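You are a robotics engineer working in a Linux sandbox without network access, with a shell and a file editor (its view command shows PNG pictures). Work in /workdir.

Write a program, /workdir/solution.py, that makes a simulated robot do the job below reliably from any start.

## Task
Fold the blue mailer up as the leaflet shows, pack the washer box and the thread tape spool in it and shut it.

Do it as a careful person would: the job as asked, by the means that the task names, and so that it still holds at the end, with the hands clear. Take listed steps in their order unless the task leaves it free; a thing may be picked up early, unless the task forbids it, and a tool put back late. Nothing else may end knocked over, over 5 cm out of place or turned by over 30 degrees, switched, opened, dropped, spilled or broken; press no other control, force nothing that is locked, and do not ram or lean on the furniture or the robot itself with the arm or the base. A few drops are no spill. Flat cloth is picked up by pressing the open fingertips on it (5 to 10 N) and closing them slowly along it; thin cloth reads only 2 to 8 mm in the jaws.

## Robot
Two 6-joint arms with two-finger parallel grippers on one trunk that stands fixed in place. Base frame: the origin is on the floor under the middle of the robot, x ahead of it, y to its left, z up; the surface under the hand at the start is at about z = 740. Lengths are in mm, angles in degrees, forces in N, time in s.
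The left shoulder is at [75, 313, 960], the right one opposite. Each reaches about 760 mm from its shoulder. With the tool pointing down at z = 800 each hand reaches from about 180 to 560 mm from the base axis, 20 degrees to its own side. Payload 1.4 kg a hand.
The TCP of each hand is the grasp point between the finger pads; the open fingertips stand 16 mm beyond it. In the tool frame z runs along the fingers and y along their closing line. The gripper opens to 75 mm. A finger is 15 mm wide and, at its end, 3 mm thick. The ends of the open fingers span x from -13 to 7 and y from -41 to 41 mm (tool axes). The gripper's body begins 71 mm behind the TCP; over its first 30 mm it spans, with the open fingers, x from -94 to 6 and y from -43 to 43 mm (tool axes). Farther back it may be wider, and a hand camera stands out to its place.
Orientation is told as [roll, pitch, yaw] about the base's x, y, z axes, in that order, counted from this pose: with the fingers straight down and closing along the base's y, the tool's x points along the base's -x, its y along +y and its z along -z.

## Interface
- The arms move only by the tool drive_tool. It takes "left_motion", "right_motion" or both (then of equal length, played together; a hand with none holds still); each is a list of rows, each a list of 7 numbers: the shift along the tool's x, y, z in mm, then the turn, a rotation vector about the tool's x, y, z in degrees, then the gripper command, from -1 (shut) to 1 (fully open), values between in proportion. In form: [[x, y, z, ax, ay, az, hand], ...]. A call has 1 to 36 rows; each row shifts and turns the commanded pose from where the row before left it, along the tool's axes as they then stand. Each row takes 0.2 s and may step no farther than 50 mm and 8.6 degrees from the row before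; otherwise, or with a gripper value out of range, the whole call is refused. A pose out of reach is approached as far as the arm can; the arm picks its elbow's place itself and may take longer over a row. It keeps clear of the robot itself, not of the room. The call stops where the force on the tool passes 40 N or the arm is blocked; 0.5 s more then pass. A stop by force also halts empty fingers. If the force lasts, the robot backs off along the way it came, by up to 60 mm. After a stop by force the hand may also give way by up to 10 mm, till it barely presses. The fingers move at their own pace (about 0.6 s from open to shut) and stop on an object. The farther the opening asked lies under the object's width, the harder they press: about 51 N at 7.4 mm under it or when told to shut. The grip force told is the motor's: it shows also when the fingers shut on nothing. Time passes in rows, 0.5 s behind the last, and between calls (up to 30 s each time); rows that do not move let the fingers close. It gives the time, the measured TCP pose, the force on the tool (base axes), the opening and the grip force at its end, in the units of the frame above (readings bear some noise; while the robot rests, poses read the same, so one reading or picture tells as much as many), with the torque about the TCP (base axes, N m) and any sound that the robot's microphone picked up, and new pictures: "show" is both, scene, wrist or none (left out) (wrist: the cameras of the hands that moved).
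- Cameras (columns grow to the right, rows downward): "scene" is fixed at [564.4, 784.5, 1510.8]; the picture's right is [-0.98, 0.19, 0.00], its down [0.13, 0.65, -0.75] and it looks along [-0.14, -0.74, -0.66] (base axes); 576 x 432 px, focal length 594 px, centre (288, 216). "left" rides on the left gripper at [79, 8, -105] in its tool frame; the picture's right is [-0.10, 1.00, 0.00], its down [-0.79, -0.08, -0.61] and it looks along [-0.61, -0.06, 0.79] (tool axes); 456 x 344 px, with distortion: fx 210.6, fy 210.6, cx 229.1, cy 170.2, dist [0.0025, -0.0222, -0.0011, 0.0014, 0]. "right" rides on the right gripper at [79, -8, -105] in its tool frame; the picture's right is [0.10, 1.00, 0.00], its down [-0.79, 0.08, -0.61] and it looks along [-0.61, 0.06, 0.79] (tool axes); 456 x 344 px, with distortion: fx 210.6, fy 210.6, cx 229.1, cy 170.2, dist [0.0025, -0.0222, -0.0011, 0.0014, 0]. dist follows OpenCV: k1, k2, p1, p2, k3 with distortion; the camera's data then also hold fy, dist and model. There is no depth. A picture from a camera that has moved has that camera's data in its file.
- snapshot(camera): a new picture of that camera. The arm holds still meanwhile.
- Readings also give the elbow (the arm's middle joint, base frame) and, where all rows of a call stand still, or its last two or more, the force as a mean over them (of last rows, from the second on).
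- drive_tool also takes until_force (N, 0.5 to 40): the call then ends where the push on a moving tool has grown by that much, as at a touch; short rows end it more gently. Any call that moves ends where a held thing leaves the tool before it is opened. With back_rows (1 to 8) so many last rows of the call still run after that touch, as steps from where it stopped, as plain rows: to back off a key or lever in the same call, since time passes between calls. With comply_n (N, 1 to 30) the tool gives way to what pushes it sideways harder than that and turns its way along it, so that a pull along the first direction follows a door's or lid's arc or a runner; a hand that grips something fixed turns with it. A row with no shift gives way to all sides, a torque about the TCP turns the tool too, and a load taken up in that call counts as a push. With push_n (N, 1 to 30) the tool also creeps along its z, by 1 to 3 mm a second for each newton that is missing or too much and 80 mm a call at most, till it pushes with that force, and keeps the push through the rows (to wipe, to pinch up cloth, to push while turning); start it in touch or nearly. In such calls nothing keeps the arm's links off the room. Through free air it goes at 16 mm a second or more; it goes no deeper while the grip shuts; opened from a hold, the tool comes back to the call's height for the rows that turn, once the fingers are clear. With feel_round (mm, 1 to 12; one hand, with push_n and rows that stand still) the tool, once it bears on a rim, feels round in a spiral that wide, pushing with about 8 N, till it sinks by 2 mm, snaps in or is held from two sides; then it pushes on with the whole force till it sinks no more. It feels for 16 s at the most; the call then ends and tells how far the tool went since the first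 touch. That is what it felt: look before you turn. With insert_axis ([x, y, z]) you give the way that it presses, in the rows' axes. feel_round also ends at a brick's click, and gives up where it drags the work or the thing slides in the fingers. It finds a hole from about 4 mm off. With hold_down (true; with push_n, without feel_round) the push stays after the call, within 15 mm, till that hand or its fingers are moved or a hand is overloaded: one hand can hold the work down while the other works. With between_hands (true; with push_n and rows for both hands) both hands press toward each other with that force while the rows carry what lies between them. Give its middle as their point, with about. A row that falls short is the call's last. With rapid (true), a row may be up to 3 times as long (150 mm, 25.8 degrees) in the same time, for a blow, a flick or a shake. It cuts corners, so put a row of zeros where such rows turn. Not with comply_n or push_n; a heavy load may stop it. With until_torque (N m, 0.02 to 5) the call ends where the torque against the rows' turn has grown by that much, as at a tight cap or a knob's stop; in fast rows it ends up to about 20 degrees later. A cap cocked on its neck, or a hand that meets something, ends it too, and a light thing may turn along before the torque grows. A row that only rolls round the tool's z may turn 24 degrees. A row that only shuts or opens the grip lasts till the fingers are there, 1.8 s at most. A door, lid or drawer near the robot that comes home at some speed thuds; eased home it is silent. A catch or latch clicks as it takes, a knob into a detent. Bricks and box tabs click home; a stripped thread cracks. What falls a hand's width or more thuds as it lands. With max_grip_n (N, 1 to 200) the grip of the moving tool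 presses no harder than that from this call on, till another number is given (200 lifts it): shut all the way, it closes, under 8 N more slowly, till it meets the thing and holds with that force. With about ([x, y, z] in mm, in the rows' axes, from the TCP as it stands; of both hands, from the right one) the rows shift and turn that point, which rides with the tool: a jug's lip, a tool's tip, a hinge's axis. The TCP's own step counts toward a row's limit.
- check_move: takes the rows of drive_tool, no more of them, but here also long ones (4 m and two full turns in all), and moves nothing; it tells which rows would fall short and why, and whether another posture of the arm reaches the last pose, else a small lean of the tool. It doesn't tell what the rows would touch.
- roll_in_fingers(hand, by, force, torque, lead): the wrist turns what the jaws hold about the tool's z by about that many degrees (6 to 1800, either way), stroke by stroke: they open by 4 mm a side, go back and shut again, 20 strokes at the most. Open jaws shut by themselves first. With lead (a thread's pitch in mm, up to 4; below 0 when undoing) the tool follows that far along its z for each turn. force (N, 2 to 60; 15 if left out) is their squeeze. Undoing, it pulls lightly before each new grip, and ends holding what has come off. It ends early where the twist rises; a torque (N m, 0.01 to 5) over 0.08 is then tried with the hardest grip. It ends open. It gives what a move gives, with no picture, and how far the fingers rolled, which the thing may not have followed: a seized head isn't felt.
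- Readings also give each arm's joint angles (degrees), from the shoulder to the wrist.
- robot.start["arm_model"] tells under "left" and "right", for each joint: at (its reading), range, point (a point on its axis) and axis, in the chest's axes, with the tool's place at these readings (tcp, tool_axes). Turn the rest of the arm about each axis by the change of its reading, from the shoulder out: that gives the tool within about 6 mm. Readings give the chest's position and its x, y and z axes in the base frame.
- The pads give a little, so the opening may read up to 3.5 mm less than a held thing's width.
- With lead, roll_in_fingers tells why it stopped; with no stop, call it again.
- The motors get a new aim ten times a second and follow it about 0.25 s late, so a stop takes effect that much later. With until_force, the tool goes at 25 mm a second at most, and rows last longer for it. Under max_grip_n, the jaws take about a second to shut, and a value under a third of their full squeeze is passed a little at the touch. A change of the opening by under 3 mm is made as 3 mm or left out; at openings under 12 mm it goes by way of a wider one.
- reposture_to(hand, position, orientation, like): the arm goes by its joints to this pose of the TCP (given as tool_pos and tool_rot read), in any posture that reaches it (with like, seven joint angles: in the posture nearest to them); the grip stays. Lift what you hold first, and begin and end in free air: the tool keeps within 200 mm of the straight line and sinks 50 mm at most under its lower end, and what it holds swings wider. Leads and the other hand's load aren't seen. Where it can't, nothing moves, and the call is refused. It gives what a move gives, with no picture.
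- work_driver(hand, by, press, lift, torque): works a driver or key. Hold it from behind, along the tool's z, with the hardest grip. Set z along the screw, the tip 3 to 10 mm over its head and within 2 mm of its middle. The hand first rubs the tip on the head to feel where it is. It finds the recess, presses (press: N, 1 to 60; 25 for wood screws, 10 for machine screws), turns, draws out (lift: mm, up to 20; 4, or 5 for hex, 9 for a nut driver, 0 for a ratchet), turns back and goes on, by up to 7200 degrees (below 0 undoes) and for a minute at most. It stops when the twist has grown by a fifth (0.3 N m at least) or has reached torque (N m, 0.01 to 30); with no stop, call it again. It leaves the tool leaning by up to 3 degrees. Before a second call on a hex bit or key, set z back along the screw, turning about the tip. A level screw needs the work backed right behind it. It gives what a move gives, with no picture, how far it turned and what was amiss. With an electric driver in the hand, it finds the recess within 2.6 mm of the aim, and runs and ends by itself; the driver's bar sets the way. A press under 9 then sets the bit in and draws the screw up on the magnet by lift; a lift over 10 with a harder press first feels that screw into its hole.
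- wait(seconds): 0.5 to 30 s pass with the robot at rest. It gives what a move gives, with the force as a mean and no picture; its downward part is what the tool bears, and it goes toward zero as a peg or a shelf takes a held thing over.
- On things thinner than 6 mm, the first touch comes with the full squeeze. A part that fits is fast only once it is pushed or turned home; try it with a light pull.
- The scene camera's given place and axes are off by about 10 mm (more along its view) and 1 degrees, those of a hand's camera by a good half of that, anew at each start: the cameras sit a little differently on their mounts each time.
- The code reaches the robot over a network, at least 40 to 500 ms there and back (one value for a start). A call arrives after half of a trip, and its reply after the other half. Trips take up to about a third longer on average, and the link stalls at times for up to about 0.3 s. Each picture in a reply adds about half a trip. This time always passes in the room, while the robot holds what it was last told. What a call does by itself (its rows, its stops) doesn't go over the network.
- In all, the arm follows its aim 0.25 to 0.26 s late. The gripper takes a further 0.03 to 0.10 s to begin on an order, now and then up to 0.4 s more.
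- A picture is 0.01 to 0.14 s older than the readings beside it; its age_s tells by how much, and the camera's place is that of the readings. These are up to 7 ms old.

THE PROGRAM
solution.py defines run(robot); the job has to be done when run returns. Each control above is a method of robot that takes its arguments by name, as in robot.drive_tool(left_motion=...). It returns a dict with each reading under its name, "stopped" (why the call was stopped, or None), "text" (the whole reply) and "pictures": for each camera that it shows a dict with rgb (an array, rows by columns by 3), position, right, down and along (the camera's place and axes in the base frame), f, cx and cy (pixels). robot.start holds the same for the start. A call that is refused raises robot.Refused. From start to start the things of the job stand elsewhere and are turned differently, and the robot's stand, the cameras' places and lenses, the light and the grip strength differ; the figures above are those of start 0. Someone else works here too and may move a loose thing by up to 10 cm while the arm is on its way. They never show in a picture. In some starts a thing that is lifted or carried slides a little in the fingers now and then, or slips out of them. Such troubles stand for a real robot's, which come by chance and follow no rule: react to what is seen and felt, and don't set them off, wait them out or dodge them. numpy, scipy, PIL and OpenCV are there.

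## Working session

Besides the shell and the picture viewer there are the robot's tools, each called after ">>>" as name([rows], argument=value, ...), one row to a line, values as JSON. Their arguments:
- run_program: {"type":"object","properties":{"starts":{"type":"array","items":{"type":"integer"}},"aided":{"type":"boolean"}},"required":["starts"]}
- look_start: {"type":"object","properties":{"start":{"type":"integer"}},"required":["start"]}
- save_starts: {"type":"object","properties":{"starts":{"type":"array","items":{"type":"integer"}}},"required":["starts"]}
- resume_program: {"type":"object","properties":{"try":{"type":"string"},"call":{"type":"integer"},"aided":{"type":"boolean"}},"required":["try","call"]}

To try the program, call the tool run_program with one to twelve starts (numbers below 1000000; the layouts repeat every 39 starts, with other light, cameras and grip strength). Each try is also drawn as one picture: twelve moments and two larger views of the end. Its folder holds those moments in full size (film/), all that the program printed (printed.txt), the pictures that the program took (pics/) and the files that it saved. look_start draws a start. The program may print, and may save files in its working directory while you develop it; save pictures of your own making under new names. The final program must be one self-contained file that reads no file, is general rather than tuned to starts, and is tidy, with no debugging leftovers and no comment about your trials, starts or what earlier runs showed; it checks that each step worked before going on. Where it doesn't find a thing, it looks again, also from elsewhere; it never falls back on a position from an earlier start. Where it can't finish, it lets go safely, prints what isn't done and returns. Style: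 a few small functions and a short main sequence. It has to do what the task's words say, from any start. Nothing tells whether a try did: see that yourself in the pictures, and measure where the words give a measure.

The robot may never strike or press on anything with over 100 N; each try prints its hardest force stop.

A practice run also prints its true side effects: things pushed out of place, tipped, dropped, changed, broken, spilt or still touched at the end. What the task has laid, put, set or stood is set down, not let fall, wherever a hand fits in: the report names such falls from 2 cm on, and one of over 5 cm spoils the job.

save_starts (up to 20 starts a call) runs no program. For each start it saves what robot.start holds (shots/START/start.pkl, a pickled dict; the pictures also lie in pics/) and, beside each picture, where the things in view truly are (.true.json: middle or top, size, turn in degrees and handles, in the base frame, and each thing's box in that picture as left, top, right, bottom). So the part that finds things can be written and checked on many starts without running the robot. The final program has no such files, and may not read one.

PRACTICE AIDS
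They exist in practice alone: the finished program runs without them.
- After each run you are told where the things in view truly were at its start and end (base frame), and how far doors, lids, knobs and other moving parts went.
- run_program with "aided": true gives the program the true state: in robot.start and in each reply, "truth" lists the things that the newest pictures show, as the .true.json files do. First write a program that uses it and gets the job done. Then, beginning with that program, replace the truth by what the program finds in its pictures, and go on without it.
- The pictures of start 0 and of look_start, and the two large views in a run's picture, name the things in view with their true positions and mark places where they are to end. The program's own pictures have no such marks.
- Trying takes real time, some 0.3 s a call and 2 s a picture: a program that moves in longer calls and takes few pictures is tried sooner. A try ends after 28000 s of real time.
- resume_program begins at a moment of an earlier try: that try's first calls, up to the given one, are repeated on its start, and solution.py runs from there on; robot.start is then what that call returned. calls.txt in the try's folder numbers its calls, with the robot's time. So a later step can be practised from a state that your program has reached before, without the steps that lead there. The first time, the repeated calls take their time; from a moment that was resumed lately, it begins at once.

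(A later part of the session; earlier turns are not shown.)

```bash
cd /workdir; ls; ls dev; cat dev/mk.sh
```

```text
dev
pics
runs
shots
solution.py
start0
tmp
chk.py
core.py
dry.py
e1.py
e10.py
e11.py
e12.py
e13.py
e14.py
e15.py
e16.py
e17.py
e18.py
e19.py
e2.py
e20.py
e21.py
e3.py
e4.py
e5.py
e6.py
e7.py
e8.py
e9.py
feas.py
fing.py
fing2.py
flatfit.py
ik.py
kin.py
kit.py
lib0.py
lib1.py
mk.sh
model.py
mont.py
ops.py
ops_old.py
plot.py
t1.py
t2.py
t3.py
t4.py
t5.py
t6.py
t7.py
t8.py
t9.py
vm.py
#!/bin/bash
cd /workdir/dev; cat core.py model.py kit.py "$@" > ../solution.py; python3 -c "import ast;ast.parse(open('../solution.py').read())"
```

```bash
cd /workdir/dev; cat core.py; cat model.py
```

```text
import cv2
import numpy as np
from numpy.linalg import inv, norm
from scipy.ndimage import map_coordinates
from scipy.spatial.transform import Rotation

TABLE = 740.0
UP = np.array([0, 0, 1.0])


# ---------------------------------------------------------------- geometry

def sin(degrees):
    return np.sin(np.radians(degrees))


def cos(degrees):
    return np.cos(np.radians(degrees))


def unit(v):
    return np.asarray(v, float) / norm(v)


def turn(axis, degrees):
    return cv2.Rodrigues(np.radians(degrees) * np.asarray(axis, float))[0]


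def rotvec(R):
    return Rotation.from_matrix(R).as_rotvec(degrees=True)


def frame(R=np.eye(3), p=(0, 0, 0)):
    T = np.eye(4)
    T[:3, :3], T[:3, 3] = R, p
    return T


def twist(v):
    """The frame shifted by v[:3] (mm) and turned by the rotation vector v[3:] (degrees)."""
    return frame(turn(v[3:], 1), v[:3])


def apply(T, points):
    return np.asarray(points, float) @ T[:3, :3].T + T[:3, 3]


def pointing(z, x):
    """The orientation with the fingers along z and the camera's side toward x."""
    z = unit(z)
    x = unit(x - z * np.dot(x, z))
    return np.c_[x, np.cross(z, x), z]


# ---------------------------------------------------------------- arms

SIDE = {"left": 1, "right": -1}
JOINT_RANGE = np.array([[-148, 173], [-88, 118], [2, 175], [-88, 88], [2, 178], [-118, 118]], float)
JOINT_STIFFNESS = np.radians([80, 80, 80, 10, 10, 10]) * 1000      # N mm per degree
JOINT_LAG = np.array([.2, .65, .6, .3, .3, .35])                   # degrees that friction holds a joint back
TIP = frame(p=[0, 0, 16])                                          # the fingertips' frame in the tool's


def forward(hand, q):
    """The fingertip frame at the joint angles q, and its Jacobian (mm and radians per radian)."""
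    s = SIDE[hand]
    chain = (([0, 0, -s], q[0], [20, 0, 0]), ([0, 1, 0], q[1], [0, 0, 264]), ([0, 1, 0], q[2] - 90, [245, 0, 60]),
             ([0, 1, 0], q[3], [74, 0, 0]), ([0, 0, s], q[4] - 90, [0, 0, 0]), ([-s, 0, 0], q[5], [182.3, 0, -44]))
    R, p, axes, points = np.eye(3), np.array([60, 300 * s, 960.]), [], []
    for axis, angle, link in chain:
        axes.append(R @ axis)
        points.append(p)
        R = R @ turn(axis, angle)
        p = p + R @ link
    return frame(R @ [[0, 0, 1], [0, 1, 0], [-1, 0, 0]], p), np.c_[np.cross(axes, p - np.array(points)), axes].T


def inverse(hand, T):
    """The joint angles that put the fingertip frame at T."""
    s, fore = SIDE[hand], np.hypot(245, 60)
    w = apply(T, [-44, 0, -182.3]) - [60, 300 * s, 960]
    heading = np.degrees(np.arctan2(w[1], w[0]))
    R = turn(UP, -heading) @ T[:3, :3]
    pitch = 90 - np.degrees(np.arctan2(R[0, 2], -R[2, 2]))
    swing = np.degrees(np.arcsin(R[1, 2]))
    R = (turn([0, 1, 0], pitch) @ turn(UP, swing)).T @ R
    r, z = np.hypot(w[0], w[1]) - 20 - 74 * cos(pitch), w[2] + 74 * sin(pitch)
    bend = np.arccos(np.clip((r * r + z * z - 264 ** 2 - fore ** 2) / (2 * 264 * fore), -1, 1))
    lean = np.degrees(np.arctan2(r, z) - np.arctan2(fore * np.sin(bend), 264 + fore * np.cos(bend)))
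    elbow = np.degrees(bend + np.arctan2(60, 245))
    return np.array([-s * heading, lean, elbow, pitch - lean - elbow + 90, 90 + s * swing,
                     -s * np.degrees(np.arctan2(R[2, 1], R[1, 1]))])


def leeway(hand, T):
    """How many degrees the joints keep from their ends, and the elbow from being stretched, at T."""
    q = inverse(hand, T)
    return min((q - JOINT_RANGE[:, 0]).min(), (JOINT_RANGE[:, 1] - q).min(), (q[2] - 22) / 2)


class Aim:
    """Where the fingertips are to be, how far open, and the force and torque (N mm) that they are to exert."""

    def __init__(self, pose, gap=None, force=(0, 0, 0), torque=(0, 0, 0), pace=30):
        self.pose, self.gap, self.load, self.pace = pose, gap, np.r_[force, torque].astype(float), pace


class Arm:
    """Turns aims into rows, making up for the joints' misreading, friction and softness."""

    def __init__(self, hand, reply):
        self.hand, self.misreading, self.lead = hand, np.zeros(6), np.zeros(6)
        self.read(reply)
        self.restart(min(self.opening, 75))

    def read(self, reply):
        R = Rotation.from_euler("xyz", reply[self.hand + "_tool_rot"], degrees=True).as_matrix()
        self.reading = frame(R @ np.diag([-1, 1, -1]), reply[self.hand + "_tool_pos"]) @ TIP
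        self.q = inverse(self.hand, self.reading)
        self.opening, self.squeeze = reply[self.hand + "_opening"], reply[self.hand + "_grasp_force"]

    def restart(self, gap):
        self.command, self.wanted = self.reading, self.q
        self.aim = Aim(self.pose(), gap)

    def pose(self):
        return forward(self.hand, self.q + self.misreading)[0]

    def count(self, aim):
        """How many rows the way to this aim takes."""
        a, b = self.aim, aim
        swing = abs(inverse(self.hand, b.pose) - inverse(self.hand, a.pose))
        turned = max(norm(rotvec(a.pose[:3, :3].T @ b.pose[:3, :3])), swing[4:].max())
        return int(max(norm(b.pose[:3, 3] - a.pose[:3, 3]) / b.pace, turned / min(7, b.pace / 2),
                       norm(b.load[:3] - a.load[:3]) / 3)) + 1

    def rows(self, aim, count):
        a, b, rows = self.aim, aim, []
        b.gap = a.gap if b.gap is None else b.gap
        qa, qb = inverse(self.hand, a.pose), inverse(self.hand, b.pose)
        for t in np.arange(1, count + 1) / count:
            q = qa + t * (qb - qa) - self.misreading
            self.lead = np.clip(self.lead + 4 * (q - self.wanted), -JOINT_LAG, JOINT_LAG)
            strain = forward(self.hand, q)[1].T @ (a.load + t * (b.load - a.load)) / JOINT_STIFFNESS
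            step = TIP @ inv(self.command) @ forward(self.hand, q + self.lead + strain)[0] @ inv(TIP)
            step = np.r_[step[:3, 3], rotvec(step[:3, :3])]
            step /= max(1, norm(step[:3]) / 49, norm(step[3:]) / 8.5)
            self.command, self.wanted = self.command @ inv(TIP) @ twist(step) @ TIP, q
            rows.append([*map(float, step), float(np.clip((a.gap + t * (b.gap - a.gap)) / 37.5 - 1, -1, 1))])
        self.aim = b
        return rows

    def exerted(self):
        """The force at the fingertips, from how far the joints are held back."""
        held = inverse(self.hand, self.command) - self.lead - self.q
        weight = 1 / (JOINT_LAG * JOINT_STIFFNESS)
        J = forward(self.hand, self.q)[1][:3].T
        return np.linalg.lstsq(J * weight[:, None], held / JOINT_LAG, rcond=None)[0]
THICK = 3.0


def mirrored(points):
    return [(-x, y) for x, y in points[::-1]]


def build_panels():
    """name -> (parent, point on the crease, crease axis, outline), in the flat blank's frame."""
    def whole(half):
        return half + mirrored(half)
    panels = {
        "base": (None, None, None, whole([(88.2, -53.9), (88.2, 53.9)])),
        "front": ("base", (0, -53.9), (-1, 0), whole([(0.1, -100.9), (5.5, -102.4), (9.5, -106.4), (11, -111.9),
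                                                      (85, -111.9), (85, -53.9)])),
        "back": ("base", (0, 53.9), (1, 0), whole([(85, 53.9), (85, 111.9)])),
        "lid": ("back", (0, 111.9), (1, 0), whole([(77, 111.9), (77, 216.6)])),
        "flap": ("lid", (0, 216.6), (1, 0), whole([(73, 216.6), (73, 244), (71, 254), (65.4, 262.4), (57, 268),
                                                   (47, 270)])),
    }
    ear = [(85, 57.5), (131, 57.5), (134.6, 61), (134.6, 94), (110, 108), (85, 110)]
    sides = {
        "outer": ("base", 88.2, [(88.2, -54.5), (146.2, -54.5), (146.2, 54.5), (88.2, 54.5)]),
        "top": ("outer", 146.2, [(146.2, -51), (153.2, -51), (153.2, 51), (146.2, 51)]),
        "inner": ("top", 153.2, [(153.2, -51), (208, -48), (208, 48), (153.2, 51)]),
        "fear": ("front", 85, [(x, -y) for x, y in ear[::-1]]),
        "bear": ("back", 85, ear),
        "wing": ("lid", 77, [(77, 114), (87, 117), (97, 123), (108, 133), (118, 146), (126, 160), (126, 193),
                             (77, 210)]),
    }
    for side, sign in (("R", 1), ("L", -1)):
        for name, (parent, x, outline) in sides.items():
            panels[name + side] = (parent + side if parent in sides else parent, (sign * x, 0), (0, -sign),
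                                   outline if sign > 0 else mirrored(outline))
    return panels


PANELS = build_panels()


def panel_frames(angles):
    """Where each panel's flat coordinates lie in the base panel's frame, at these crease angles."""
    frames = {}
    for name, (parent, point, axis, _) in PANELS.items():
        if parent is None:
            frames[name] = np.eye(4)
        else:
            R, p = turn([*axis, 0], angles.get(name, 0)), np.array([*point, THICK / 2])
            frames[name] = frames[parent] @ frame(R, p - R @ p)
    return frames
```

```bash
cd /workdir/dev; cat kit.py; cat ops.py
```

```text
import pickle, os
from scipy.optimize import least_squares
np.set_printoptions(precision=1,suppress=True,linewidth=200)
def pix(p,X):
    x=X[...,0]/X[...,2]; y=X[...,1]/X[...,2]
    if 'dist' in p:
        k1,k2,p1,p2,k3=p['dist']; r2=np.minimum(x*x+y*y,2.2); g=1+k1*r2+k2*r2**2+k3*r2**3
        x,y=x*g+2*p1*x*y+p2*(r2+2*x*x), y*g+p1*(r2+2*y*y)+2*p2*x*y
    return np.stack([p['cx']+p['f']*x,p['cy']+p.get('fy',p['f'])*y],-1)
tf=apply
def se3(v): return frame(Rotation.from_rotvec(v[3:]).as_matrix(),v[:3])
NOM={'left':se3([79.2,7.7,-104.2,-0.4964,-0.5475,1.6017]),'right':se3([79.2,-7.8,-104.4,-0.5337,-0.4839,1.4153])}
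def fingerpts(half=37.5):
    ZA=np.array([14,8,0,-10,-20,-30,-40.]); ZB=np.array([13,8,0,-10,-20,-30,-40.])
    A=[3.42,4.5,5.92,7.65,11.58,15.82,19.99];B=[-6.64,-12.42,-20.61,-28.76,-37.15,-45.61,-54.0]; P=[];D=[];O=[]
    for s in(-1,1):
        for z in np.arange(14,-40,-2.):
            f=lambda z:np.array([6,s*(half+np.interp(-z,-ZA,A)),z]); P.append(f(z));D.append(f(z-1)-f(z));O.append([0,s,0])
        for z in np.arange(13,-40,-2.):
            f=lambda z:np.array([np.interp(-z,-ZB,B),s*(half+2.54*(16-z)/56),z]); P.append(f(z));D.append(f(z-1)-f(z));O.append([0,-s,0])
        for y in (1,1.5,2,1,1.5,2): P.append([6,s*(half+y),16]);D.append([0,1,0]);O.append([0,0,1])
    return np.array(P),np.array(D),np.array(O,float)
def calib(p,h):
    P,D,O=fingerpts(); v=np.zeros(6); PR=np.r_[[1/5.]*3,[1/.01]*3]
    img=cv2.GaussianBlur(p['rgb'].astype(np.float32).max(-1),(0,0),.6)
    for W in (25,25,15,8,4,3,2,2):
        Ci=inv(NOM[h]@se3(v)); u=pix(p,tf(Ci,P)); e=pix(p,tf(Ci,P+.3*D))-u
        n=np.c_[e[:,1],-e[:,0]]; n/=np.linalg.norm(n,axis=1)[:,None]; n*=np.sign(((pix(p,tf(Ci,P+O*.3))-u)*n).sum(1))[:,None]
        s=np.arange(-W-3,W+3.1,.5); U=u[:,None]+s[None,:,None]*n[:,None]; q=map_coordinates(img,[U[...,1],U[...,0]],order=1,mode='nearest')
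        g=(q[:,7:-5]-q[:,5:-7])*(q[:,12:]>q[:,:-12]*1.4+10)*(q[:,:-12]<100); i=g.argmax(1); ii=np.clip(i,1,g.shape[1]-2)
        a_,b_,c_=[g[np.arange(len(i)),ii+k] for k in(-1,0,1)]; r=s[6:-6][i]+np.clip(.25*(a_-c_)/np.minimum(a_-2*b_+c_,-1e-6),-.25,.25)
        m=u+r[:,None]*n; ok=g.max(1)>6
        res=lambda v:((pix(p,tf(inv(NOM[h]@se3(v)),P))-m)*n).sum(1)
        for it in range(4):
            r=res(v); J=np.stack([(res(v+np.eye(6)[j]*1e-4)-r)/1e-4 for j in range(6)],1); w=ok/(1+(r/(W/(3+it)))**2)/max(1,W/3)**2
            v=v-np.linalg.solve(J.T@(J*w[:,None])+np.diag(PR**2),J.T@(w*r)+PR**2*v)
    print('calib',h,v*[1,1,1,57,57,57],ok.sum(),'%.2f'%np.median(abs(r[ok])))
    return NOM[h]@se3(v)
def samples():
    polys=[np.array(v[3],np.float32) for v in PANELS.values()]
    P=[];N=[]
    for q in polys:
        for a,b in zip(q,np.roll(q,-1,0)):
            L=np.linalg.norm(b-a); d=(b-a)/L; n=np.array([d[1],-d[0]])
            k=int(L//4)
            for t in (np.arange(k)+.5)/max(k,1):
                x=a+t*(b-a)
                if all(cv2.pointPolygonTest(r,tuple(map(float,x+n*s)),False)<0 for r in polys for s in(1.5,6)): P.append([*x,THICK]);N.append([*n,0])
    return np.array(P),np.array(N)
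def flatfit(p,C,sig=(25,15,8,4,3,3)):
    P,N=samples()
    f=cv2.GaussianBlur(p['rgb'].astype(np.float32),(0,0),.6); b=(f[...,2]-f[...,0])/(f[...,2]+f[...,0]+20); d=f[...,2]-f[...,0]
    for W in sig:
      for rep in range(2):
        Ci=inv(C); X=tf(Ci,P); u=pix(p,X); e=pix(p,tf(Ci,P+np.cross([0,0,1],N)*.5))-u
        n=np.c_[e[:,1],-e[:,0]]; n/=np.linalg.norm(n,axis=1)[:,None]; n*=np.sign(((pix(p,tf(Ci,P+N*.5))-u)*n).sum(1))[:,None]
        s=np.arange(-W-3,W+3.1,.5); U=u[:,None]+s[None,:,None]*n[:,None]
        v=map_coordinates(b,[U[...,1],U[...,0]],order=1,cval=np.nan); dv=map_coordinates(d,[U[...,1],U[...,0]],order=1,cval=np.nan)
        ok=(v[:,:-12]>.12)&(v[:,12:]<-.08); g=np.where(ok,np.nan_to_num(dv[:,5:-7]-dv[:,7:-5]),0)*np.exp(-(s[6:-6]/W)**2/2)
        i=g.argmax(1); good=(g.max(1)>3)&(X[:,2]>20); r=s[6:-6][i]
        ii=np.clip(i,1,g.shape[1]-2); a_,b_,c_=[g[np.arange(len(i)),ii+k] for k in(-1,0,1)]; r=r+np.clip(.25*(a_-c_)/np.minimum(a_-2*b_+c_,-1e-6),-.25,.25)
        J=np.stack([((pix(p,tf(inv(C@se3(np.eye(6)[k]*h)),P))-u)*n).sum(1)/h for k,h in enumerate([.1]*3+[1e-4]*3)],1)
        w=good*1.
        for it in range(5):
            x=np.linalg.solve(J.T@(J*w[:,None])+np.diag([1e-2]*3+[300]*3)*W/3,J.T@(w*r)); w=good/(1+((r-J@x)/(W/4))**2)
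        C=C@se3(x)
    return C,good.sum(),np.median(abs((r-J@x)[good]))
short=lambda n:n.replace('blue mailer ','').replace('right ','R').replace('left ','L').replace(' wall','').replace('wall ','').replace(' ','')
NAMES={S+a:b+S for S in 'LR' for a,b in (('frontear','fear'),('backear','bear'),('outer','outer'),('top','top'),('inner','inner'),('lidwing','wing'))}|{'tuckflap':'flap','lidflap':'flap'}
class Bot:
    def __init__(s,robot):
        s.r=robot; s.last=robot.start; s.n=0; s.L=Arm('left',s.last); s.R=Arm('right',s.last); s.ang={}; s.mount=dict(NOM); s.M=np.eye(4); s.tilt=0; s.truth(s.last); s.log=[]
    def truth(s,rep):
        s.fresh=set()
        for t in rep.get('truth') or []:
            if 'now' in t: s.ang[NAMES.get(short(t['name']),short(t['name']))]=t['now']; s.fresh.add(NAMES.get(short(t['name']),short(t['name'])))
            if t['name']=='blue mailer': s.Mt=frame(turn(UP,t['yaw']),[*t['centre'][:2],740]); s.tm=t
        if s.n==0: s.M=s.Mt
    def hinges(s):
        print('      ',' '.join('%s=%.0f'%kv+'?'*(kv[0] not in s.fresh) for kv in sorted(s.ang.items()) if abs(kv[1])>2.5),s.tm['centre'],s.tm['yaw'],s.tm['tilt'],flush=True)
    def see(s,cam='scene'):
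        s.n+=1; rep=s.r.snapshot(camera=cam); s.truth(rep); s.hinges(); s.keep(rep); return rep['pictures'][cam]
    def look(s,tag=''):
        f=set()
        for c in ('left','right','scene'):
            s.n+=1; rep=s.r.snapshot(camera=c); s.truth(rep); f|=s.fresh; s.keep(rep)
        s.fresh=f; print('look',tag,s.n); s.hinges(); s.M=s.Mt
    def wait(s,t): s.n+=1; s.hear(s.r.wait(seconds=t))
    def hear(s,rep):
        for l in rep['text'].split('\n'):
            if l and not l.startswith(('time_s','left_','right_','chest','left joints','right joints')): print('  TEXT',s.n,l[:150],[k for k in rep if not k.startswith(('left_','right_','chest'))])
    def keep(s,rep):
        for c,p in rep['pictures'].items():
            pickle.dump(dict(cam=c,pic=p,q={a.hand:a.q for a in(s.L,s.R)},mis={a.hand:a.misreading for a in(s.L,s.R)},op={a.hand:a.opening for a in(s.L,s.R)},mount=s.mount,ang=dict(s.ang),fresh=set(s.fresh),tm=s.tm),open('v%03d_%s.pkl'%(s.n,c),'wb'))
    def move(s,ways,tag='',**k):
        n=max(len(w) for w in ways.values()); rows={a:[] for a in ways}
        for i in range(n):
            aims={a:w[min(i,len(w)-1)] for a,w in ways.items()}; c=max(a.count(m) for a,m in aims.items())
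            for a,m in aims.items():
                if leeway(a.hand,m.pose)<0: print('  !leeway',a.hand,inverse(a.hand,m.pose))
                rows[a]+=a.rows(m,c)
        N=len(next(iter(rows.values())))
        for i in range(0,N,36):
            kk=dict(k)
            if i+36<N: kk.pop('show',None)
            s.last=s.r.drive_tool(**{a.hand+'_motion':r[i:i+36] for a,r in rows.items()},**kk); s.n+=1
            for a in(s.L,s.R): a.read(s.last)
            s.hear(s.last)
            bad=[(k_,v) for k_,v in s.last.items() if 'out of reach' in k_]
            if s.last['stopped'] or bad:
                print('  !!',s.last['stopped'],bad)
                for a in (s.L,s.R): a.restart(a.aim.gap); s.rep(a,'STOP')
                s.see(); raise SystemExit
        if tag is not None:
            for a in ways: s.rep(a,tag)
        if k.get('show'): s.truth(s.last); s.hinges(); s.keep(s.last)
    def rep(s,a,tag):
        T=inv(s.M)@a.pose(); W=inv(s.M)@a.aim.pose
        print('#%d'%s.n,tag,a.hand[0],'p',T[:3,3],'e',T[:3,3]-W[:3,3],'r',rotvec(T[:3,:3]@W[:3,:3].T).round(),'F',s.M[:3,:3].T@a.exerted(),'o',a.opening,'g',a.squeeze,flush=True)
    def at(s,p,R,gap=None,force=(0,0,0),torque=(0,0,0),pace=30): return Aim(s.M@frame(R,p),gap,s.M[:3,:3]@force,s.M[:3,:3]@torque,pace)
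    def go(s,a,*aims,**k): s.move({a:list(aims)},**k)
    def parked(s,a): return Aim(frame(pointing([0,0,-1],[-1,0,0]),[270,360*SIDE[a.hand],930]),75,pace=45)
    def park(s,*arms): s.move({a:[Aim(frame(a.aim.pose[:3,:3],[*a.aim.pose[:2,3],max(a.aim.pose[2,3],900)])),s.parked(a)] for a in arms},tag=None)
    def calibrate(s,arms):
        V=[]
        for a in arms:
            d=s.M[:2,3]-[60,300*SIDE[a.hand]]; H=turn(UP,np.degrees(np.arctan2(d[1],d[0])))
            for i,(p,z,x) in enumerate((([-10,0,130],[.1,0,-1],[-1,0,0]),([0,-20,90],[.1,-.45,-1],[-.4,1,0]),([0,20,90],[.1,.45,-1],[-.4,-1,0]),([-20,0,80],[.5,0,-1],[-1,0,0]))):
                s.go(a,Aim(frame(H@pointing(z,x),s.M[:3,3]+H@p),75,pace=45),tag=None); s.n+=1; rep=s.r.snapshot(camera=a.hand); pic=rep['pictures'][a.hand]; s.keep(rep)
                if i==0: s.mount[a.hand]=calib(pic,a.hand)
                C,n,r=flatfit(pic,inv(s.M)@a.pose()@inv(TIP)@s.mount[a.hand])
                if n>80: V.append((a,a.q,C@inv(s.mount[a.hand])@TIP))
            s.park(a)
        def res(v):
            M=s.M@twist([*v[12:14],0,0,0,v[14]]); o=[]
            for a,q,m in V:
                D=inv(forward(a.hand,q+v[(a is s.R)*6:][:6])[0])@M@m; o+=[*D[:3,3],*rotvec(D[:3,:3])*4]
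            return np.r_[o,v[:12]/1.5,v[12:]*[2,2,3]]
        r=least_squares(res,np.zeros(15),loss='soft_l1'); v=r.x; print('offsets',v,len(V),'rms %.1f'%r.fun[:-15].std())
        s.L.misreading,s.R.misreading=v[:6],v[6:12]
        for a in(s.L,s.R): a.aim.pose=forward(a.hand,a.wanted+a.misreading)[0]
    def save(s,name):
        r,s.r=s.r,None; pickle.dump((dict(s.__dict__,L=s.L.__dict__|{'aim':s.L.aim.__dict__},R=s.R.__dict__|{'aim':s.R.aim.__dict__},last=None)),open('st_%s.pkl'%name,'wb')); s.r=r; print('== saved',name,'call',s.n)
def resume(robot,path):
    d=pickle.load(open('/workdir/runs/'+path,'rb')); b=Bot.__new__(Bot); b.__dict__=d; b.r=robot; b.last=robot.start
    for k in 'LR':
        a=Arm.__new__(Arm); a.__dict__=d[k]; m=Aim.__new__(Aim); m.__dict__=a.aim; a.aim=m; setattr(b,k,a)
    b.ang={NAMES.get(k,k):v for k,v in b.ang.items()}; b.fresh=set()
    return b
HAND={1:'R',-1:'L'}
def aim(F,p,wrist,camera,gap=0,other=None,force=(0,0,0),torque=(0,0,0),pace=20):
    A=F[:3,:3]; R=pointing(-A@wrist,A@camera); p=apply(F,p)
    if other is not None: p=p+R[:,1]*np.sign(R[:,1]@A@other)*gap/2
    return Aim(frame(R,p),gap,A@force,np.linalg.det(A)*A@torque,pace)
def back_off(a,d,gap=None,pace=35): return Aim(a.pose@frame(p=[0,0,-d]),a.gap if gap is None else gap,pace=pace)
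def shifted(a,d,gap=None,pace=35): return Aim(frame(p=d)@a.pose,a.gap if gap is None else gap,pace=pace)
def sided(M,s): return M@np.diag([s,1,1,1])
def walled(M,s,w,th): return sided(M,s)@frame(np.array([[1,0,0],[0,-w*sin(th),w*cos(th)],[0,cos(th),sin(th)]]),[0,w*53.9,1.5])
arm=lambda b,s:getattr(b,HAND[s])
def home(M,s): return aim(sided(M,s),[190,-50,150],[.62,-.2,.75],[0,-1,0],75,pace=40)
def go_home(b,s,*via): b.go(arm(b,s),*via,home(b.W,s),tag=None)
def hold(b,a,F,p,wrist,camera,N=10):
    at=lambda z,**k:aim(F,[*p,z],wrist,camera,**k)
    b.go(a,shifted(at(12),[0,0,110]),at(30),at(9),at(5,force=[0,0,-N]),tag='hold')
ray=lambda a:np.array([0,-cos(a),sin(a)])
def swing(b,top=116):
    L,R,M=b.L,b.R,b.M; x=-48
    hold(b,R,M,[55,84],[.3,.68,.66],[1,0,0],N=11)
    def hook(al,F=0):
        n=np.array([0,sin(al),cos(al)])
        return aim(M,np.array([x,53.9,1.5])+165.8*ray(al)-1.5*n-25*ray(max(al,55)),ray(55),[-1,0,0],55,UP,F*n,pace=14)
    a=hook(0); o=lambda d,**k:shifted(a,M[:3,:3]@d,**k)
    b.go(L,shifted(aim(M,[x,-110,0],ray(80),[-1,0,0],55),[0,0,150],pace=40),o([0,-28,45]),o([0,-28,-6],pace=15),o([0,0,-6],pace=10),*[hook(al,.6+al/130) for al in np.linspace(10,top,10)],tag='top')
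    b.wait(3); b.go(L,hook(100),hook(85),hook(72),tag=None)
    b.go(R,shifted(R.aim,[0,0,6],pace=8),back_off(shifted(R.aim,[0,0,12]),60),home(b.W,1),tag=None)
def wall_grip(M,s,th,gap=0,press=0,T=0,tilt=38,pace=14):
    F=walled(M,s,-1,th); down=F[:3,:3].T@[0,0,-press]
    return aim(F,[48,0,34],[sin(tilt),0,cos(tilt)],[1,0,0],gap,force=down,torque=np.array([-T,0,0])+np.cross([0,0,-34],down),pace=pace)
def tipped(M,al): return M@frame(p=[0,53.9,1.5])@frame(turn([-1,0,0],al))@frame(p=[0,-53.9,-1.5])
def lower(b,tilt=24):
    L,M,W=b.L,b.M,b.W@frame(turn(UP,24)); G=lambda M,th,**k:wall_grip(M,-1,th,tilt=tilt,**k)
    g=lambda al,phi,**k:G(tipped(M,al),phi-al,**k)
    b.go(L,g(66,64,gap=55),g(66,64,gap=20),g(66,64),g(66,64),tag='pinch')
    b.go(L,*[g(al,62,press=1) for al in (50,35,20)],g(0,65,press=2,T=100),g(0,85,press=2,T=130),tag='low')
    D=inv(M)@W; v=np.r_[D[:3,3],rotvec(D[:3,:3])]
    b.go(L,*[G(M@twist(v*t),85,press=2,T=130) for t in (.25,.5,.75,1)],tag='carry')
    b.go(L,*[G(W,th,press=1+th/50,T=2.1*th) for th in (100,115,128,140)],show='both',tag='top'); b.wait(11)
    b.M=b.W@frame(turn(UP,-10)); b.go(L,G(W,115,T=100,press=1),G(W,88,press=1),G(b.M,88,press=1),G(b.M,85),tag=None); leave(b,-1)
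def overfold_back(b,top=140):
    a=b.R; M=b.M; rest=max(b.ang['back'],47)
    def at(th,gap=0,T=0,out=0,pace=14):
        F=walled(M,1,1,th); down=F[:3,:3].T@[0,0,-T/108-1*(T>0)]
        return aim(F,[104+out,0,33+out/4],[sin(30),0,cos(30)],[-1,0,0],gap,force=down,torque=np.array([-T,0,0])+np.cross([0,0,-33],down),pace=pace)
    t0=rest+10
    b.go(a,at(80,45,out=90,pace=40),at(t0,45,out=45,pace=30),at(t0,45,pace=20),at(t0),at(t0),tag='pinch')
    b.go(a,*[at(th,T=4*(th-max(rest,th/2))) for th in np.linspace(t0+15,top,5)],show='both',tag='top'); b.wait(11)
    b.go(a,at(110,T=100),at(84),at(84,30),at(84,30,out=45,pace=30),at(84,30,out=90,pace=40),home(b.W,1),tag=None)
def take(b,s):
    a=arm(b,s); g=wall_grip(b.M,s,b.ang['front'],gap=36,pace=20)
    b.go(a,shifted(back_off(g,70),[0,0,50],pace=40),back_off(g,45),g,wall_grip(b.M,s,b.ang['front']),wall_grip(b.M,s,88,press=1),wall_grip(b.W,s,88,press=2),tag='take'); b.M=b.W
def leave(b,s):
    a=arm(b,s); g=wall_grip(b.M,s,85,gap=30)
    go_home(b,s,Aim(a.aim.pose),Aim(a.aim.pose,30),back_off(g,45),shifted(back_off(g,70),[0,0,50]))
def ear(b,s,w,top=150):
    a=arm(b,s); F=walled(b.M,s,w,b.ang['back'] if w>0 else 88); r=36
    def at(th,f=0,o=0,up=0,pace=14):
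        n=np.array([-sin(th),cos(th),0]); c=np.array([85+r*cos(th),r*sin(th),np.interp(th,[60,130],[17,17 if w<0 else 8])])-(5+o)*n
        return aim(F,c,[sin(35),np.interp(th,[0,60,150],[-.05,0.05,.45]),cos(35)],[-1,0,0],0,force=f*n-[0,0,f*.35*(th>95)],pace=pace)
    b.go(a,back_off(at(0,o=12),90,pace=40),back_off(at(0,o=12),40),at(0,o=12),*[at(th,f=th/62) for th in np.linspace(20,top,7)],show='both',tag='ear'); b.wait(6)
    b.go(a,at(top-25,f=1),at(105),at(85,o=8),back_off(at(85,o=8),80),tag=None)
u2=lambda a:np.array([cos(a),0,sin(a)])
def chain(al,ga,d=32): return np.array([88.2,0,1.5])+58*u2(al)+7*u2(al+ga/2)+d*u2(al+ga)+2*u2(al+ga-90)
def hem_aim(F,p,tau,gap,force=(0,0,0),pace=12,lean=32):
    w=u2(90-tau)
    return aim(F,p,w*cos(lean)+[0,-sin(lean),0],[0,-1,0],gap,u2(-tau),force,pace=pace)
def roll(b,s,stages,**k):
    F=sided(b.M,s)
    for ga,r,d in stages:
        P,Q=chain(90,ga,d),np.array([90,0,r]); d=P-Q
        b.go(arm(b,s),hem_aim(F,P,np.degrees(np.arctan2(d[2],-d[0])),norm(d),[-1.2*(ga<90),0,-ga/50]),tag='roll%d'%ga,**k)
def raise_side(b,s):
    a,h=arm(b,s),arm(b,-s); F=sided(b.M,s)
    rolled=lambda t:b.M@frame(p=[-s*88.2,0,8*t])@frame(turn([0,-s,0],15*t))@frame(p=[s*88.2,0,0])
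    b.go(h,wall_grip(rolled(.5),-s,88),wall_grip(rolled(1),-s,88),tag=None)
    P=chain(20,15,40)
    b.go(a,hem_aim(F,P+[70,0,25],58,0,pace=40),hem_aim(F,P+[40,0,-4],58,0,pace=25),hem_aim(F,P,58,0,pace=20),tag=None)
    b.go(h,wall_grip(rolled(.5),-s,88),wall_grip(b.M,-s,88,press=3),tag=None)
    b.go(a,*[hem_aim(F,chain(al,ga,42),55,g,al/80*u2(al+ga+90)) for al,ga,g in ((36,14,0),(52,15,20),(68,16,40),(84,20,54))],tag='raise')
def lid_aim(M,s,th,gap,out=0,pace=20): return aim(walled(M,s,1,th),[62+out,0,112+out/3],[sin(70),0,cos(70)],[0,0,1],gap,pace=pace)
def steady_lid(b,s):
    b.go(arm(b,s),lid_aim(b.M,s,88,70,out=95,pace=40),lid_aim(b.M,s,80,70,out=80),lid_aim(b.M,s,80,70),lid_aim(b.M,s,84,8),lid_aim(b.M,s,92,8),show='both',tag='lid')
def hem_pinch(b,s):
    a=arm(b,s); F=sided(b.M,s)
    at=lambda g,z=22,f=0:hem_aim(F,[89.7-g,0,z] if g>10 else [84.7,0,z],0,g,[0,0,-f])
    b.go(a,at(16),show='both',tag='p16'); b.go(a,at(0),at(0),show='both',tag='pinch'); b.wait(2); b.see('left')
    o=hem_aim(F,[69,0,20],0,32); go_home(b,s,o,back_off(o,60),shifted(back_off(o,70),F[:3,:3]@[50,0,40]))
```

```bash
cd /workdir/dev; cat e21.py; echo ----; cat e20.py; echo ---; cat vm.py; echo ---; cat dry.py; tail -30 ../runs/034*/printed.txt
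```

```text
def tab(b):
    a=b.ang; al,be,ga=a['outerL'],a['topL'],a['innerL']; p=np.array([88.2,0,1.5])+58*u2(al)+7*u2(al+be)+58.9*u2(al+be+ga); print('       tab %.1f %.1f %.1f'%(al,be,ga),p[[0,2]],'back',a['back'],'front',a['front'])
def run(robot):
    b=resume(robot,'031_start0/st_p.pkl'); L=b.L; F=sided(b.M,-1); b.hinges=lambda:tab(b)
    at=lambda g,z=22,f=0:hem_aim(F,[89.7-g-3,0,z] if g>10 else [84.7-3,0,z],0,g,[0,0,-f])
    b.go(L,at(27,24,1),at(30,16,2),at(31,10,2),show='wrist',tag='low',max_grip_n=10)
    b.go(L,at(20,10,2),show='wrist',tag='20')
    b.go(L,at(0,10,2),at(0,10,2),at(0,10,2),show='wrist',tag='light')
    for z,f in ((10,10),(9,16),(8,20)):
        b.go(L,at(0,z,f),show='wrist',tag='f%d'%f)
    b.go(L,at(0,10,2),at(18,10,2),show='wrist',tag='18',max_grip_n=18)
    b.go(L,at(0,10,2),at(0,10,2),at(0,10,2),show='wrist',tag='mid')
    b.go(L,at(0,9,22),show='wrist',tag='f22')
    b.go(L,at(0,10,2),at(14,10),at(18,10),at(24,10),at(32,10),show='wrist',tag='open')
----
def run(robot):
    b=resume(robot,'031_start0/st_p.pkl'); L=b.L; F=sided(b.M,-1)
    at=lambda g,z=22,f=0:hem_aim(F,[89.7-g-3,0,z] if g>10 else [84.7-3,0,z],0,g,[0,0,-f])
    b.go(L,at(16,28,1),at(0,28,1),at(0,28,1),show='wrist',tag='hard',max_grip_n=40)
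    b.go(L,at(0,28,2),at(0,28,2),at(0,28,2),show='wrist',tag='light',max_grip_n=8)
    for z,f in ((26,10),(22,14),(18,16),(14,16)):
        b.go(L,at(0,z,f),show='wrist',tag='f%d'%f)
    b.go(L,at(0,14,0),show='wrist',tag='ease',max_grip_n=3)
    b.go(L,at(14,14),at(18,14),at(24,14),at(32,14),show='both',tag='open')
---
import sys,pickle,cv2,numpy as np,glob,os
# usage: vm.py run cols scale 21s 21l ...
run=glob.glob('/workdir/runs/%03d_*'%int(sys.argv[1].split('_')[0])+(sys.argv[1].split('_')[1] if '_' in sys.argv[1] else ''))[0]; cols,sc=int(sys.argv[2]),float(sys.argv[3]); ims=[]
if os.path.exists('/workdir/tmp/a.png'): os.remove('/workdir/tmp/a.png')
for k in sys.argv[4:]:
    f=glob.glob(run+'/v%03d_%s*.pkl'%(int(k[:-1]),k[-1]))[0]; im=pickle.load(open(f,'rb'))['pic']['rgb'][...,::-1].copy()
    if k[-1]=='s':
        a=[int(v) for v in os.environ.get('CROP','110,60,490,347').split(',')]; im=cv2.resize(im[a[1]:a[3],a[0]:a[2]],(456,344),interpolation=cv2.INTER_CUBIC)
    im=(255*(im/255.)**float(os.environ.get('GAM',.8))).astype(np.uint8)
    im=cv2.resize(im,None,fx=sc,fy=sc,interpolation=cv2.INTER_CUBIC if sc>1 else cv2.INTER_AREA); cv2.putText(im,k,(3,14),0,0.5,(0,0,255),1); ims.append(im)
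while len(ims)%cols: ims.append(ims[0]*0)
cv2.imwrite('/workdir/tmp/a.png',np.vstack([np.hstack(ims[i:i+cols]) for i in range(0,len(ims),cols)]))
---
import os,sys
os.chdir('/workdir/dev')
for f in ('core.py','model.py','kit.py','ops.py'): exec(open(f).read())
from scipy.spatial import cKDTree
np.set_printoptions(precision=0,suppress=True,linewidth=200)
src=open('chk.py').read(); exec(src[src.index('def handpts'):src.index('def chk')]); exec(src[src.index('def both'):])
from functools import lru_cache
HP=lru_cache(None)(handpts)
class Dry(Bot):
    def __init__(s,M,ang,W=None,at=None):
        s.M=M; s.W=M if W is None else W; s.ang=dict(ang); s.n=0; s.skip=set(); s.rows=0
        for k,h in (('L','left'),('R','right')):
            a=Arm.__new__(Arm); a.hand=h; a.aim=home(s.W,-SIDE[h]); a.opening=2.5; setattr(s,k,a)
    def wait(s,t): s.rows+=5*t
    def look(s,tag=''): pass
    def see(s,c=''): pass
    def save(s,n): pass
    def move(s,ways,tag='',**k):
        n=max(len(w) for w in ways.values()); worst={}; fr={n_:inv(s.M@T) for n_,T in panel_frames(s.ang).items()}
        def note(key,v,i):
            if v<worst.get(key,(1e9,))[0]: worst[key]=(v,i)
        for i in range(n):
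            aims={a:w[min(i,len(w)-1)] for a,w in ways.items()}; c=max(a.count(m) for a,m in aims.items()); s.rows+=c
            for a,m in aims.items(): m.gap=a.aim.gap if m.gap is None else m.gap
            for t in np.linspace(0,1,min(c,7)+1)[1:]:
                H={}
                for a in (s.L,s.R):
                    m=aims.get(a,a.aim); q=(1-t)*inverse(a.hand,a.aim.pose)+t*inverse(a.hand,m.pose); T=forward(a.hand,q)[0]
                    H[a]={k_:apply(T,v) for k_,v in HP(round((1-t)*a.aim.gap+t*m.gap)).items()}
                    if a not in aims: continue
                    lee=np.minimum(q-JOINT_RANGE[:,0],JOINT_RANGE[:,1]-q); lee[2]=min(lee[2],(q[2]-22)/2); note('J%d'%(lee.argmin()+1),lee.min(),i+t)
                    for k_,X in H[a].items():
                        note('body',body_distance(X).min(),i+t)
                        if k_!='tip': note(k_+':table',X[:,2].min()-740,i+t)
                        for p in PANELS:
                            if p not in s.skip or k_ not in('tip','fing'): note(k_+':'+p,dist(apply(fr[p],X),PANELS[p][3]).min(),i+t)
                note('other',cKDTree(np.vstack(list(H[s.L].values()))).query(np.vstack(list(H[s.R].values())))[0].min(),i+t)
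            for a,m in aims.items(): a.aim=m
        lim=lambda k:60 if k in('other','body') else 10 if k[0]=='J' else 4 if k[:3] in('tip','fin') else 12
        print('%-7s'%(tag or '-'),''.join(a.hand[0] for a in ways),' '.join('%s=%.0f@%.1f'%(k_,v,i) for k_,(v,i) in worst.items() if v<lim(k_)))
def body_distance(X):
    return np.linalg.norm(np.maximum(abs(X-[30,0,855])-[120,430,40],0),axis=1)
#85 low l p [-74.5  -2.4   8.6] e [-3.3 -2.4 -1.4] r [-0.  1.  0.] F [ 0.5  0.3 -2.5] o 30.0 g 1.3
       tab 89.0 82.6 77.2 [61.   5.6] back 86.0 front 82.6
  TEXT 86 stopped in row 1 (left hand): the held thing left the tool; the commanded pose is now the measured one ['stopped', 'text', 'time_s', "left joints allow a turn about the tool's z of", 'stopped in row 1 (left hand)', 'truth', 'pictures']
  !! stopped in row 1 (left hand): the held thing left the tool; the commanded pose is now the measured one []
#86 STOP l p [-78.7  -5.3   5.7] e [0. 0. 0.] r [0. 0. 0.] F [-0.2 -0.2  0.4] o 19.0 g 3.1
#86 STOP r p [ 62.7  49.6 110.9] e [0. 0. 0.] r [0. 0. 0.] F [ 1.  -0.6  0.2] o 7.2 g 0.8
       tab 89.1 76.2 94.6 [72.   3.3] back 85.9 front 82.5
```

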